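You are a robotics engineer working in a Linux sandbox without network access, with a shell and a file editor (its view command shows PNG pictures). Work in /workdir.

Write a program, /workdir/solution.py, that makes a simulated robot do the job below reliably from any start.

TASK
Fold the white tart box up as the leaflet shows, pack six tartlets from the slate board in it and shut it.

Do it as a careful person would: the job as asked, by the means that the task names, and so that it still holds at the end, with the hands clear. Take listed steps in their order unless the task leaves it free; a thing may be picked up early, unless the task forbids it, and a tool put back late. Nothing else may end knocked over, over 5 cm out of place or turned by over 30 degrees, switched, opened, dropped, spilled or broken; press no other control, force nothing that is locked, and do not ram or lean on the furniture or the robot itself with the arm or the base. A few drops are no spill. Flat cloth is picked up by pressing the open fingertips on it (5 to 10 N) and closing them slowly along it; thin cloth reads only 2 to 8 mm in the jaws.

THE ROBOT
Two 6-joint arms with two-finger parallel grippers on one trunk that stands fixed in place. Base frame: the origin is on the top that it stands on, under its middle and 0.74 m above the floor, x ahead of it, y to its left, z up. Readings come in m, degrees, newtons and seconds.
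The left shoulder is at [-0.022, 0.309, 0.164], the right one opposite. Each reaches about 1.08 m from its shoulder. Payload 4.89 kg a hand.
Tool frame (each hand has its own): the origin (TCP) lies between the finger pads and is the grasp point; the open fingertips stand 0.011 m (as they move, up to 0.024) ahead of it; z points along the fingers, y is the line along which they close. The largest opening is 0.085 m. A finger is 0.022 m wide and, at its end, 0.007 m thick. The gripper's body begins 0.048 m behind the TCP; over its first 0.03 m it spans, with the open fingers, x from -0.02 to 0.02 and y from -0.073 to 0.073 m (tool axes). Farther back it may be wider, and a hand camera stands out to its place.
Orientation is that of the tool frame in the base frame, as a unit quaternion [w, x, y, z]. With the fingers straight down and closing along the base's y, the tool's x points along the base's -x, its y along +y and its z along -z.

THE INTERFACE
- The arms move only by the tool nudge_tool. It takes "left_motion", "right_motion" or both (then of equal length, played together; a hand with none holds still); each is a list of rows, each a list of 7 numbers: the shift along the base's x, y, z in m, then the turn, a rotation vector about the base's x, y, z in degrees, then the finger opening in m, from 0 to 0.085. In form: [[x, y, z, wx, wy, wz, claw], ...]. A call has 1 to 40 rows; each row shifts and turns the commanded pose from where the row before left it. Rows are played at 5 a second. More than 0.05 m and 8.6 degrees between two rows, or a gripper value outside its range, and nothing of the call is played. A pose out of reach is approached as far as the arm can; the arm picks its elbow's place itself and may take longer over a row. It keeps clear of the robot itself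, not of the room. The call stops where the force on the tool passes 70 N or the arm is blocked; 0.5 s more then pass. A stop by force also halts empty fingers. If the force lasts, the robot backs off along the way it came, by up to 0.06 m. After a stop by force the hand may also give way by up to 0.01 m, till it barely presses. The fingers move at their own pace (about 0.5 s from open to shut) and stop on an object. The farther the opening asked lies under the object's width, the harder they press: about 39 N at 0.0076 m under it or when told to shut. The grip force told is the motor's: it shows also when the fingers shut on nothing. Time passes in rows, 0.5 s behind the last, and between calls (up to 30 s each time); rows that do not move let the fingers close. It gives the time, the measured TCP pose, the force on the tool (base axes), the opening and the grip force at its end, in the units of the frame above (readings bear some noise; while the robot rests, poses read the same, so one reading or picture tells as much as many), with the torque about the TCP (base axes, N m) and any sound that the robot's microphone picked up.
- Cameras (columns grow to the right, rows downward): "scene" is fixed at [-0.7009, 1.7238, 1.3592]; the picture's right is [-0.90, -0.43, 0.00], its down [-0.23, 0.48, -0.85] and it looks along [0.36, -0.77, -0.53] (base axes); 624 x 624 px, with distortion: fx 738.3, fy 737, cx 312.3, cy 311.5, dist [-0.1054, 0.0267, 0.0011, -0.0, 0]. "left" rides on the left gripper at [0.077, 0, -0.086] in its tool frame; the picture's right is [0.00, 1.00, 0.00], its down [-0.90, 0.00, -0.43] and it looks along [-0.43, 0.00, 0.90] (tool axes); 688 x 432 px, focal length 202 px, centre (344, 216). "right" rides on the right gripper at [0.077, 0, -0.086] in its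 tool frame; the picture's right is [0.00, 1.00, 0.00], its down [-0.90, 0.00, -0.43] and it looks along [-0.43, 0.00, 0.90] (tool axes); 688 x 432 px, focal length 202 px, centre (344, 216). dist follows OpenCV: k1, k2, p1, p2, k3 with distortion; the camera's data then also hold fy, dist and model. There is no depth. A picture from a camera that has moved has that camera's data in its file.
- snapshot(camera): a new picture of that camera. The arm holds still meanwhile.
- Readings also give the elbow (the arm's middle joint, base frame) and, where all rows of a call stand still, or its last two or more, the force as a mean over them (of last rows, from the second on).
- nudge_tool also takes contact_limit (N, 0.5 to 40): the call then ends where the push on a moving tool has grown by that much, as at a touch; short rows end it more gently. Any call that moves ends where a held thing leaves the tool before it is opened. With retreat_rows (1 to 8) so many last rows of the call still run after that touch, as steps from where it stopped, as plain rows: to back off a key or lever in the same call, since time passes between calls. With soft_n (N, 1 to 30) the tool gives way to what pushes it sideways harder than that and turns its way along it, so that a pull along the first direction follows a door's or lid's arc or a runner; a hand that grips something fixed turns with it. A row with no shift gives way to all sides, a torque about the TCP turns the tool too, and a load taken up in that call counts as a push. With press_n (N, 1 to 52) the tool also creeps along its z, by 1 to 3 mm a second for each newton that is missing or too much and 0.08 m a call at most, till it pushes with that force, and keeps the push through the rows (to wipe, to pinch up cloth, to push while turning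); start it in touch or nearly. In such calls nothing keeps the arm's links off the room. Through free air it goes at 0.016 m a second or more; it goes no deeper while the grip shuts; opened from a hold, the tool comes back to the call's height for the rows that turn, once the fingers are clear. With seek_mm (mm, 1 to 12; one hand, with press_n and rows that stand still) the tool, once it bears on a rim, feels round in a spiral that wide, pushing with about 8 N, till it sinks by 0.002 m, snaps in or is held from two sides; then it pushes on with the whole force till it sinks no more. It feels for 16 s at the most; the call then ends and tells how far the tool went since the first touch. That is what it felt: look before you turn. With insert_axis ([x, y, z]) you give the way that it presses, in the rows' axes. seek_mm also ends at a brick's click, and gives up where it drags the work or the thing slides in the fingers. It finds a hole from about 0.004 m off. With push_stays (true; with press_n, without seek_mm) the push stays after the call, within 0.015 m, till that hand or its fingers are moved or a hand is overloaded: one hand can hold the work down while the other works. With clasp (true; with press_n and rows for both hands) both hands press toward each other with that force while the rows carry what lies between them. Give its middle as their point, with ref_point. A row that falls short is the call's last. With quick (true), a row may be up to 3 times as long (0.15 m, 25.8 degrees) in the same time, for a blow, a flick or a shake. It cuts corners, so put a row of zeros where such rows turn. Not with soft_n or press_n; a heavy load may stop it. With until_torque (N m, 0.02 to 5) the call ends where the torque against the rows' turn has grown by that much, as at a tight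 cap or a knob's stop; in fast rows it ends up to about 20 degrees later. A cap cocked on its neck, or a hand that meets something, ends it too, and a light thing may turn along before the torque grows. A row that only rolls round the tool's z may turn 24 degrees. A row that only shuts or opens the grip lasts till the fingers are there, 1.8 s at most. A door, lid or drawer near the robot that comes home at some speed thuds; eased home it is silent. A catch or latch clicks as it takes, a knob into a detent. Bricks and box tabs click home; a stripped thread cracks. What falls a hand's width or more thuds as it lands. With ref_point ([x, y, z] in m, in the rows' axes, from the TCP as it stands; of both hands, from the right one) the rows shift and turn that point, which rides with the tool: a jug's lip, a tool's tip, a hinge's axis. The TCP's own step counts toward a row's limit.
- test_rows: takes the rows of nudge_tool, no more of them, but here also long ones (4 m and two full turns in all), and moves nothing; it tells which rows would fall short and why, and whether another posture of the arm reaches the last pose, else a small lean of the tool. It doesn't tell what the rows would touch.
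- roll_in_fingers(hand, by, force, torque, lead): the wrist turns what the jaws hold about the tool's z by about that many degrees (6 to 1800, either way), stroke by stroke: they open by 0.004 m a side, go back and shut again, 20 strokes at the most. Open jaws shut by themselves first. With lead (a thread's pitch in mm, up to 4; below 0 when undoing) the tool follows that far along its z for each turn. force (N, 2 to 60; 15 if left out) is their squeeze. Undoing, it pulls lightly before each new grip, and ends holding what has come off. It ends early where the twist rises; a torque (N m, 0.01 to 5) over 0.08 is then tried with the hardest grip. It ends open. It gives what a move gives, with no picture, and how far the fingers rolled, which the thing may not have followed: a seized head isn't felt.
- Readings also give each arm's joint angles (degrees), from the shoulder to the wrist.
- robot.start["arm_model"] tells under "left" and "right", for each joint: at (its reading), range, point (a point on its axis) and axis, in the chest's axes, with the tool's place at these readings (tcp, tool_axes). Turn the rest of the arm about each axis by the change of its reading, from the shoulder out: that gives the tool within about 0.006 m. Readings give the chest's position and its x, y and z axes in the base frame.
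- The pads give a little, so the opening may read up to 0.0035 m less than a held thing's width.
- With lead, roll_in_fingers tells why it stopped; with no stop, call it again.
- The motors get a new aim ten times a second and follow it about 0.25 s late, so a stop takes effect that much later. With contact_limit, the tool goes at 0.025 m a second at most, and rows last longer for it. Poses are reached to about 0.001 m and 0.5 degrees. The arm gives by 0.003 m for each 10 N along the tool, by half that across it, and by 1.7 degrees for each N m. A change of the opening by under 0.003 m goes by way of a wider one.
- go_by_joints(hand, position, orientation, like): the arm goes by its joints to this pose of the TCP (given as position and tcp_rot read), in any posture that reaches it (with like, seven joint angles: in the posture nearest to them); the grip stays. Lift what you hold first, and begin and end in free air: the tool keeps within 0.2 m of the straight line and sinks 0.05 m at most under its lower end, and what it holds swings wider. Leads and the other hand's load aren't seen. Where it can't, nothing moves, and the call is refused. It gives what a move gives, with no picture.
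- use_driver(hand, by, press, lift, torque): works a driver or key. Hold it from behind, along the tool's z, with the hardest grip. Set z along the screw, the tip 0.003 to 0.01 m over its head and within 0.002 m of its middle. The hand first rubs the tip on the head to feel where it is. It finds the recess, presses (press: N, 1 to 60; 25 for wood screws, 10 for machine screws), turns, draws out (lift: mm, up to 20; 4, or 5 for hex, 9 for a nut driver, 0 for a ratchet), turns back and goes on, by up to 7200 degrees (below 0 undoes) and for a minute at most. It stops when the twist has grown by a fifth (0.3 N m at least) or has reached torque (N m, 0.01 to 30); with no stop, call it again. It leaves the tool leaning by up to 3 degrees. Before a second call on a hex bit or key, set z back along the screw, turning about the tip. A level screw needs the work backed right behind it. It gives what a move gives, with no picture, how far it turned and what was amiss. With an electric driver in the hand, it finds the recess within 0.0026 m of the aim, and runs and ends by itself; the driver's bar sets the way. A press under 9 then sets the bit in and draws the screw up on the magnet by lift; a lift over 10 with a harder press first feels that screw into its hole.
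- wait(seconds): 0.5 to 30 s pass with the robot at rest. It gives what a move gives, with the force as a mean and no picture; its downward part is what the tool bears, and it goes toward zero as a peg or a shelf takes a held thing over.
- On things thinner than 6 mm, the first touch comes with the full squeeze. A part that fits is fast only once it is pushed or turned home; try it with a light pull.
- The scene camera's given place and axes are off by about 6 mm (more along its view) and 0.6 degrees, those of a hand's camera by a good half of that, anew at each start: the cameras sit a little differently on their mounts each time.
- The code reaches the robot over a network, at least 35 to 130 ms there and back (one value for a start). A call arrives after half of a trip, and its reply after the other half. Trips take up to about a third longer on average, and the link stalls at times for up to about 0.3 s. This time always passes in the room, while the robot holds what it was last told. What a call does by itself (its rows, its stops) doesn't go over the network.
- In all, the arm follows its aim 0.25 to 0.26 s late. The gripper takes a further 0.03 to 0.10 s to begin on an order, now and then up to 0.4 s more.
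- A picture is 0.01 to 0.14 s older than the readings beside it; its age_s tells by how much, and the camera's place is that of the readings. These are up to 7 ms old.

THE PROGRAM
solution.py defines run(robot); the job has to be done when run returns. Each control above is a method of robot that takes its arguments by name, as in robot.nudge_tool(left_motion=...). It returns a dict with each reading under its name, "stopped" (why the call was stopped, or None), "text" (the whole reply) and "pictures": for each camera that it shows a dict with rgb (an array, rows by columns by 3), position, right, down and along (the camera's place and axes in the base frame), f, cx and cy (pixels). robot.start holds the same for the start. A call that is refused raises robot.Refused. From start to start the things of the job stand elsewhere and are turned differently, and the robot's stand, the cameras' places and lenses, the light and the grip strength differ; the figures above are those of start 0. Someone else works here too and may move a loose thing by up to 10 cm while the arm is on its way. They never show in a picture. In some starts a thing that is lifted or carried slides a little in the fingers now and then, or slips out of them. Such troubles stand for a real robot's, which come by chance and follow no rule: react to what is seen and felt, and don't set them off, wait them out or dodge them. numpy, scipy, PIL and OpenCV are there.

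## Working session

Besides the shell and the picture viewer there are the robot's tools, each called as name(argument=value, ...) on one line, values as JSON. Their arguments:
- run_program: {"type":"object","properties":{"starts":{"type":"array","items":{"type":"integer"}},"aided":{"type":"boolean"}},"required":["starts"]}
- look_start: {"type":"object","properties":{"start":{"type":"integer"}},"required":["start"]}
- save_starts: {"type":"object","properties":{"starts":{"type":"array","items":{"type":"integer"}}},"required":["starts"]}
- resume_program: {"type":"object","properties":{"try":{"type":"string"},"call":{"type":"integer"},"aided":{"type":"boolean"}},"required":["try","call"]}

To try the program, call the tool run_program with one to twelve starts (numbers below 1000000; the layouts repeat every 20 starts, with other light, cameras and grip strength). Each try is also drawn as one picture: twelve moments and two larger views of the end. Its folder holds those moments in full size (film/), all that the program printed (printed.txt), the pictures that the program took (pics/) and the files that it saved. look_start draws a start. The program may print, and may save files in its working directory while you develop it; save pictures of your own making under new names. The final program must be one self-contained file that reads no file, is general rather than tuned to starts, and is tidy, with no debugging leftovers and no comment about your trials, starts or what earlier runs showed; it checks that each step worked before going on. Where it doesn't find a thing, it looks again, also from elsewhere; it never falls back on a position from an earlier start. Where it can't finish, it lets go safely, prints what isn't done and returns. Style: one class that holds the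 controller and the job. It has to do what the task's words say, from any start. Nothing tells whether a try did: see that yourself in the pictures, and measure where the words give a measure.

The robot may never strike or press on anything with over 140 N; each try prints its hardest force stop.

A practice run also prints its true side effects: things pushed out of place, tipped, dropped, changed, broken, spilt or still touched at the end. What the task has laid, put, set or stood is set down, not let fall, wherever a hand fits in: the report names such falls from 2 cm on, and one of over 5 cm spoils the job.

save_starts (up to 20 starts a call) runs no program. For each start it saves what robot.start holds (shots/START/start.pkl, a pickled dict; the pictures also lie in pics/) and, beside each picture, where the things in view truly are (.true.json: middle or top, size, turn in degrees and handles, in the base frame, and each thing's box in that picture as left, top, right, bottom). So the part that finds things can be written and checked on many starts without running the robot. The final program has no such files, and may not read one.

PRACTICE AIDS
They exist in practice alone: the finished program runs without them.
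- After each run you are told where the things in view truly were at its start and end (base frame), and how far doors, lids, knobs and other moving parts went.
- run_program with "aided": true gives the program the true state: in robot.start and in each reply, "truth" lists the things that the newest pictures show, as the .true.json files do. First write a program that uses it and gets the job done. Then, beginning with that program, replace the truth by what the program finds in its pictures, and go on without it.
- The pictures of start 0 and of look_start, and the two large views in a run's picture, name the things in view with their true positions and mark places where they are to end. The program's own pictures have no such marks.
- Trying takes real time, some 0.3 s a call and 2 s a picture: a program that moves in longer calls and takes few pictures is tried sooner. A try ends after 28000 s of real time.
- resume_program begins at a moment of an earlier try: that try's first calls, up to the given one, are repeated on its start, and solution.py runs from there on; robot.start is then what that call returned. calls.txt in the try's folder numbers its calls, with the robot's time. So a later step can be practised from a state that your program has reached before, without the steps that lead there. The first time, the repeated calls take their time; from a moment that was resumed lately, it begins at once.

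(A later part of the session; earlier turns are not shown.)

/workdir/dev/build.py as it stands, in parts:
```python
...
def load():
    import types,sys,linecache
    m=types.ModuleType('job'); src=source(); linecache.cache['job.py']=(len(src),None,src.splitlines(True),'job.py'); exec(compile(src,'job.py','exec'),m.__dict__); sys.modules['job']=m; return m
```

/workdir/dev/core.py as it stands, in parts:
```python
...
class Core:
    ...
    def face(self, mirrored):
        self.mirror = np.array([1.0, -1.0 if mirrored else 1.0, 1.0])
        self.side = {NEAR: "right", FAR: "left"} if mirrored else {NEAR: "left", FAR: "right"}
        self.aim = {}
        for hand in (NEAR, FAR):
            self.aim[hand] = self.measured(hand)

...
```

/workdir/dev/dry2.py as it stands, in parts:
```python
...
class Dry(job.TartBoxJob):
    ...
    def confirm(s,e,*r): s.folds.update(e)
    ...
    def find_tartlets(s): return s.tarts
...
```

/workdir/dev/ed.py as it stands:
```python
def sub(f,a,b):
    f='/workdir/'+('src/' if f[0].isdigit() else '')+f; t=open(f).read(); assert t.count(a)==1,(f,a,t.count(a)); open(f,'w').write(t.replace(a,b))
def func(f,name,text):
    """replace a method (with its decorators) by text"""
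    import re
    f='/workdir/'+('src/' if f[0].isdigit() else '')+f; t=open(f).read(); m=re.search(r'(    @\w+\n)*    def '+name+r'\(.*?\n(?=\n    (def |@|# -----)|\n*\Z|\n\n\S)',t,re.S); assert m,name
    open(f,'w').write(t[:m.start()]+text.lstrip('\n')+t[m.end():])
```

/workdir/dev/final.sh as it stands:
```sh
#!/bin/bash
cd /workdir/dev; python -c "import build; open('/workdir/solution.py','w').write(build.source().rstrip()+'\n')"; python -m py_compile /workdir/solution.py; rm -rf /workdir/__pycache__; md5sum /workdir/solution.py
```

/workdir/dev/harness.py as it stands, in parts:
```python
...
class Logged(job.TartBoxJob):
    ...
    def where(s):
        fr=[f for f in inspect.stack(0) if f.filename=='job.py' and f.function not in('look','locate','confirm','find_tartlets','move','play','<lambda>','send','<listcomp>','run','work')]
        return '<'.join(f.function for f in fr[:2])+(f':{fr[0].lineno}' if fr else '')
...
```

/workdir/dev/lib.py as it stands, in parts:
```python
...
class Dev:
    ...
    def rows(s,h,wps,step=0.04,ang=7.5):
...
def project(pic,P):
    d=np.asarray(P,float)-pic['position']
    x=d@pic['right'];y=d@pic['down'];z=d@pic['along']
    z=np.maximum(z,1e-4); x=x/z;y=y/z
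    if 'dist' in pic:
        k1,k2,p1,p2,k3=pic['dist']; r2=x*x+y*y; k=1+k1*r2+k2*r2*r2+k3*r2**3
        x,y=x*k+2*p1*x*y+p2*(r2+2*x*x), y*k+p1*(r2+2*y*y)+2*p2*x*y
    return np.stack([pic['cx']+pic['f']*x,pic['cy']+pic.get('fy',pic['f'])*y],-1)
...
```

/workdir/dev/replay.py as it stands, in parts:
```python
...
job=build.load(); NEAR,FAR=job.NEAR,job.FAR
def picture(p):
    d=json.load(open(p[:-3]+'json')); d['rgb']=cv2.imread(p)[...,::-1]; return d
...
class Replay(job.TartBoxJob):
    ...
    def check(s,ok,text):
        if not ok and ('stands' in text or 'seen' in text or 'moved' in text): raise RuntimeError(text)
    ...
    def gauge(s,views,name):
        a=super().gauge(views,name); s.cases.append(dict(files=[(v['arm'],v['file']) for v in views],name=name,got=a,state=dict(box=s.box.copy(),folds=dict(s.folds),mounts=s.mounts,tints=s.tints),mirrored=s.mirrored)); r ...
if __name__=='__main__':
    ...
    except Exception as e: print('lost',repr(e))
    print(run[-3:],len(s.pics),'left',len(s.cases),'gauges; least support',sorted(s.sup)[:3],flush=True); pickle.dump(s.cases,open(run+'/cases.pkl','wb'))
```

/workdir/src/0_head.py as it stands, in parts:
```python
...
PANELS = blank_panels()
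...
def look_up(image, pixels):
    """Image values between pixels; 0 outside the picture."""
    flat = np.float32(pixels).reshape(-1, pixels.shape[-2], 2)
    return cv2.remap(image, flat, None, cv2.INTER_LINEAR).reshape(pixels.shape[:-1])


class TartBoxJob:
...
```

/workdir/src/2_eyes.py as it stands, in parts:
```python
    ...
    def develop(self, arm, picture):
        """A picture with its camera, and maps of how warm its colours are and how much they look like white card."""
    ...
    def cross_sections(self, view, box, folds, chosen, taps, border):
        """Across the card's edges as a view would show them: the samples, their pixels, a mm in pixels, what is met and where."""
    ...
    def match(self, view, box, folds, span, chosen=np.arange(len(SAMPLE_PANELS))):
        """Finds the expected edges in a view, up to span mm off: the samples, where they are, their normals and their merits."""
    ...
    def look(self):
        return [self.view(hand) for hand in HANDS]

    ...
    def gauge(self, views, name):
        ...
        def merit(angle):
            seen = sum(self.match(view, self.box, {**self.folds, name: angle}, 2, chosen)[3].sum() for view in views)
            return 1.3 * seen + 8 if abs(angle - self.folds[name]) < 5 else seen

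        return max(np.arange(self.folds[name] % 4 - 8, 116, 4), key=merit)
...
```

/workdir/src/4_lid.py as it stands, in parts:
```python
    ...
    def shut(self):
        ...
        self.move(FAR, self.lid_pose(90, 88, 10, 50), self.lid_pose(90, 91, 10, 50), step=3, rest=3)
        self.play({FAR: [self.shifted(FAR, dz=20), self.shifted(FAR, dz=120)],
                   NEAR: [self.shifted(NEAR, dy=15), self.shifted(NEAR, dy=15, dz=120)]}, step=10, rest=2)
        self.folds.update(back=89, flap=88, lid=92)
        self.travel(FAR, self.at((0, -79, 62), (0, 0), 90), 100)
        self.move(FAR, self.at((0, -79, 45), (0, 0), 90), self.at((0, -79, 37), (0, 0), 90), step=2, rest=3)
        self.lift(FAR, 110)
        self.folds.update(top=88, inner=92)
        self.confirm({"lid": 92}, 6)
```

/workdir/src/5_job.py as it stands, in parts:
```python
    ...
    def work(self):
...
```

```bash
cd /workdir/dev; cat > gt.py <<'E'
from replay import *
out=[]
for run in sys.argv[2:]:
    for i,c in enumerate(pickle.load(open(run+'/cases.pkl','rb'))):
        s=Replay(run); s.face(c['mirrored']); s.__dict__.update(c['state']); name=c['name']; views=[s.develop(a,picture(f)) for a,f in c['files']]
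        moving=[name]
        for o,(p,*_) in job.PANELS.items(): moving+=[o]*(p in moving)
        ch=np.flatnonzero(np.isin(job.SAMPLE_PANELS,[list(job.PANELS).index(p) for p in moving])); rows=[]
        for a in np.arange(s.folds[name]%4-8,116,4):
            f={**s.folds,name:a}; m=[s.match(v,s.box,f,2,ch)[3] for v in views]; wood=0
            for v in views:
                *_,kind,pts=s.cross_sections(v,s.box,f,ch,(-5,5),-8)
                if len(kind): wood+=(np.minimum(job.look_up(v['card'],s.project(v,pts)[0]),0)*(kind==job.FACE)).sum()
            rows.append((a,sum(x.sum() for x in m),sum(map(len,m)),-wood))
        out.append((run[-3:],i,name,s.folds[name],np.array(rows)))
pickle.dump(out,open(sys.argv[1],'wb'))
E
export OMP_NUM_THREADS=1 OPENBLAS_NUM_THREADS=1; python gt.py /tmp/g1.pkl /workdir/runs/088_start40* & python gt.py /tmp/g2.pkl /workdir/runs/088_start41*; wait
cat > gs.py <<'E'
import pickle,numpy as np,collections
G=pickle.load(open('/tmp/g1.pkl','rb'))+pickle.load(open('/tmp/g2.pkl','rb'))
for kn,kw in((0,0),(0,1),(.3,0),(.3,1)):
    M=collections.defaultdict(list)
    for run,i,name,e,r in G:
        sc=np.where(abs(r[:,0]-e)<5,1.3*r[:,1]+8,r[:,1])-kn*(r[:,2]-r[:,1])-kw*r[:,3]; near=abs(r[:,0]-e)<9
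        M[name,round(e)].append(round(sc[near].max()-sc[abs(r[:,0]-e)>10].max()))
    print(kn,kw,{f'{k[0]}{k[1]}'.replace('right ','R').replace('left ','L'):(min(v),int(np.median(v))) for k,v in M.items()})
for run,i,name,e,r in G:
    if (run,name,e) in(('403','lid',92),('414','inner',52)): print(run,i,name,r[1::2].round().astype(int).tolist())
E
python gs.py; python - <<'E'
import pickle,cv2,numpy as np
c=[c for c in pickle.load(open('/workdir/runs/088_start414/cases.pkl','rb')) if c['name']=='inner'][1]
cv2.imwrite('/tmp/m.png',np.hstack([cv2.imread(f) for a,f in c['files']]))
E
```

```text
0 0 {'Rside19': (34, 60), 'Rside83': (50, 63), 'Lside19': (34, 69), 'Lside83': (35, 53), 'Lback ear88': (9, 13), 'Rback ear88': (9, 12), 'Lfront ear88': (10, 13), 'Rfront ear88': (12, 13), 'inner19': (53, 58), 'inner52': (-1, 10), 'front90': (120, 154), 'lid92': (-2, 17), 'front0': (-35, -35), 'inner82': (12, 12)}
0 1 {'Rside19': (34, 60), 'Rside83': (55, 69), 'Lside19': (35, 68), 'Lside83': (43, 55), 'Lback ear88': (9, 12), 'Rback ear88': (9, 12), 'Lfront ear88': (10, 13), 'Rfront ear88': (12, 14), 'inner19': (59, 66), 'inner52': (3, 18), 'front90': (120, 154), 'lid92': (10, 29), 'front0': (-27, -27), 'inner82': (4, 4)}
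0.3 0 {'Rside19': (36, 68), 'Rside83': (46, 68), 'Lside19': (33, 76), 'Lside83': (38, 61), 'Lback ear88': (7, 11), 'Rback ear88': (8, 10), 'Lfront ear88': (8, 15), 'Rfront ear88': (12, 14), 'inner19': (63, 69), 'inner52': (10, 24), 'front90': (117, 156), 'lid92': (7, 7), 'front0': (-49, -49), 'inner82': (9, 9)}
0.3 1 {'Rside19': (36, 68), 'Rside83': (61, 79), 'Lside19': (34, 75), 'Lside83': (54, 63), 'Lback ear88': (10, 14), 'Rback ear88': (10, 12), 'Lfront ear88': (10, 15), 'Rfront ear88': (13, 15), 'inner19': (65, 70), 'inner52': (14, 32), 'front90': (117, 156), 'lid92': (9, 13), 'front0': (-41, -41), 'inner82': (-5, -5)}
403 11 lid [[-4, 3, 139, 17], [4, 2, 143, 13], [12, 0, 180, 10], [20, 1, 183, 8], [28, 3, 247, 11], [36, 2, 274, 30], [44, 4, 121, 22], [52, 2, 116, 21], [60, 7, 257, 31], [68, 1, 298, 17], [76, 2, 286, 12], [84, 6, 262, 9], [92, 0, 36, 0], [100, 0, 36, 6], [108, 0, 36, 2]]
414 9 inner [[-4, 1, 63, 54], [4, 0, 64, 52], [12, 0, 64, 50], [20, 0, 71, 48], [28, 1, 71, 45], [36, 2, 71, 39], [44, 16, 59, 11], [52, 21, 52, 0], [60, 16, 58, 3], [68, 34, 105, 7], [76, 30, 105, 14], [84, 36, 105, 17], [92, 28, 105, 19], [100, 28, 105, 18], [108, 28, 104, 17]]
```

View /tmp/m.png

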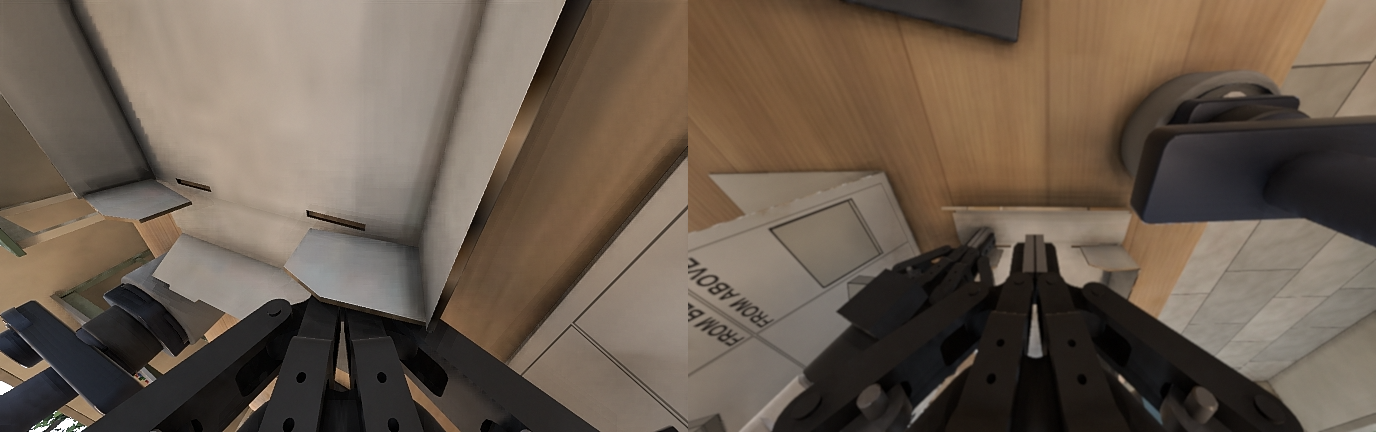

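```bash
cd /workdir/dev; python - <<'E'
from ed import *
sub('2_eyes.py','''            seen = sum(self.match(view, self.box, {**self.folds, name: angle}, 2, chosen)[3].sum() for view in views)
            return 1.3 * seen + 8 if abs(angle - self.folds[name]) < 5 else seen
''','''            merits = np.concatenate([self.match(view, self.box, {**self.folds, name: angle}, 2, chosen)[3] for view in views])
            seen, missing = merits.sum(), (1 - merits).sum()
            return (1.3 * seen + 8 if abs(angle - self.folds[name]) < 5 else seen) - 0.3 * missing
''')
import pickle,numpy as np,collections
G=pickle.load(open('/tmp/g1.pkl','rb'))+pickle.load(open('/tmp/g2.pkl','rb')); M=collections.defaultdict(list)
for run,i,name,e,r in G:
    for wrong in {19:(83,52),83:(19,),52:(19,),90:(52,)}.get(e,()):
        sc=np.where(abs(r[:,0]-wrong)<5,1.3*r[:,1]+8,r[:,1])-.3*(r[:,2]-r[:,1]); M[name,e,wrong].append(int(r[sc.argmax(),0]))
for k,v in M.items(): print(k,min(v),max(v))
E
cat > rt.py <<'E'
from replay import *
import inspect
class T(Replay):
    def locate(s,reach=10,views=None,least=30):
        views=views or s.look(); super().locate(reach,views,least); s.track.append((inspect.stack(0)[1].function[:6],*np.round(s.box).astype(int).tolist()))
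        if least==12:
            f=s.folds; s.folds={**f,'lid':92,'flap':88}; s.open=job.TartBoxJob.gauge(s,views,'lid'); s.folds=f
for run in sys.argv[1:]:
    s=T(run); s.track=[]; s.work(); print(run[-3:],'open lid read as',s.open,str(s.track[-12:]).replace("'","").replace(', ',','))
E
export OMP_NUM_THREADS=1 OPENBLAS_NUM_THREADS=1; python rt.py /workdir/runs/088_start{401,403,400} & python rt.py /workdir/runs/088_start{404,414,405}; wait
```

```text
('right side', 19, 83) 15 19
('right side', 19, 52) 15 19
('right side', 83, 19) 79 83
('left side', 19, 83) 11 15
('left side', 19, 52) 11 15
('left side', 83, 19) 83 87
('inner', 19, 83) 19 23
('inner', 19, 52) 19 23
('inner', 52, 19) 52 84
('front', 90, 52) 90 90
The box is folded, packed with six tartlets and shut.
404 open lid read as 96 [(take_w,136,207,-3),(tartle,167,44,0),(tartle,169,44,0),(tartle,169,45,1),(tartle,169,45,1),(tartle,170,45,1),(tartle,170,46,1),(tartle,170,45,1),(take_w,170,47,1),(shut,171,48,0),(shut,172,42,-1),(confir,173,40,0)]
Trouble in packing the tartlets: the box is not to be seen.
Trouble in packing the tartlets: the box is not to be seen.
Trouble in packing the tartlets: the box is not to be seen.
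Not done: packing the tartlets, shutting the box.
The box is folded, packed with six tartlets and shut.
401 open lid read as 92 [(take_w,137,210,-4),(tartle,172,43,1),(tartle,172,43,0),(tartle,175,43,1),(tartle,174,42,1),(tartle,174,43,1),(tartle,175,43,1),(tartle,175,44,1),(take_w,178,44,2),(shut,178,44,1),(shut,179,39,0),(confir,179,35,-1)]
The box is folded, packed with six tartlets and shut.
403 open lid read as 92 [(take_w,140,210,-2),(tartle,158,47,0),(tartle,159,48,0),(tartle,159,48,0),(tartle,159,48,0),(tartle,159,48,0),(tartle,159,48,0),(tartle,159,49,0),(take_w,159,48,0),(shut,160,49,0),(shut,161,43,-2),(confir,161,45,-1)]
The box is folded, packed with six tartlets and shut.
400 open lid read as 92 [(take_w,136,210,-3),(tartle,159,45,0),(tartle,160,45,0),(tartle,160,45,0),(tartle,161,46,0),(tartle,161,46,0),(tartle,161,46,0),(tartle,162,46,0),(take_w,161,47,0),(shut,161,47,0),(shut,164,41,-1),(confir,165,41,0)]Traceback (most recent call last):
  File "/workdir/dev/rt.py", line 9, in <module>
    s=T(run); s.track=[]; s.work(); print(run[-3:],'open lid read as',s.open,str(s.track[-12:]).replace("'","").replace(', ',','))
                                                                      ^^^^^^
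AttributeError: 'T' object has no attribute 'open'
```

```bash
cd /workdir/dev; python - <<'E'
from ed import *
sub('4_lid.py','''        self.confirm({"lid": 92}, 6)
''','''        self.confirm({"lid": 92}, 6)
        self.check(not any(map(self.in_box, self.find_tartlets())), "the lid does not cover the tartlets")
''')
from replay import *
for run in sorted(glob.glob('/workdir/runs/088_*')):
    c=pickle.load(open(run+'/cases.pkl','rb'))[-1]; s=Replay(run); s.face(c['mirrored']); s.__dict__.update(c['state']); P=list(s.pics); o=[]
    for p in (P[-1],P[-5],P[-7]): s.pics=[p]; o.append(sum(map(s.in_box,s.find_tartlets())))
    s.pics=P[-2:]; s.confirm({'lid':92},6); print(run[-3:],'shut/open/open',list(map(int,o)),round(s.folds['lid'],1))
E
```

```text
400 shut/open/open [0, 5, 5] 89.9
401 shut/open/open [0, 5, 5] 93.2
402 shut/open/open [0, 5, 5] 91.1
403 shut/open/open [0, 5, 5] 92.8
404 shut/open/open [0, 5, 5] 91.7
405 shut/open/open [0, 5, 5] 92.0
407 shut/open/open [0, 5, 5] 92.5
412 shut/open/open [0, 5, 5] 88.0
414 shut/open/open [0, 5, 5] 92.8
415 shut/open/open [0, 5, 5] 93.0
416 shut/open/open [0, 5, 5] 93.0
419 shut/open/open [0, 5, 5] 92.4
```

```bash
cd /workdir/dev; python -c "
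from ed import *
sub('4_lid.py','self.confirm({\"lid\": 92}, 6)','self.confirm({\"lid\": 92}, 8)')"; bash final.sh
```

```text
d928281d375cc8614a6effdf77cbf4f6  /workdir/solution.py
```

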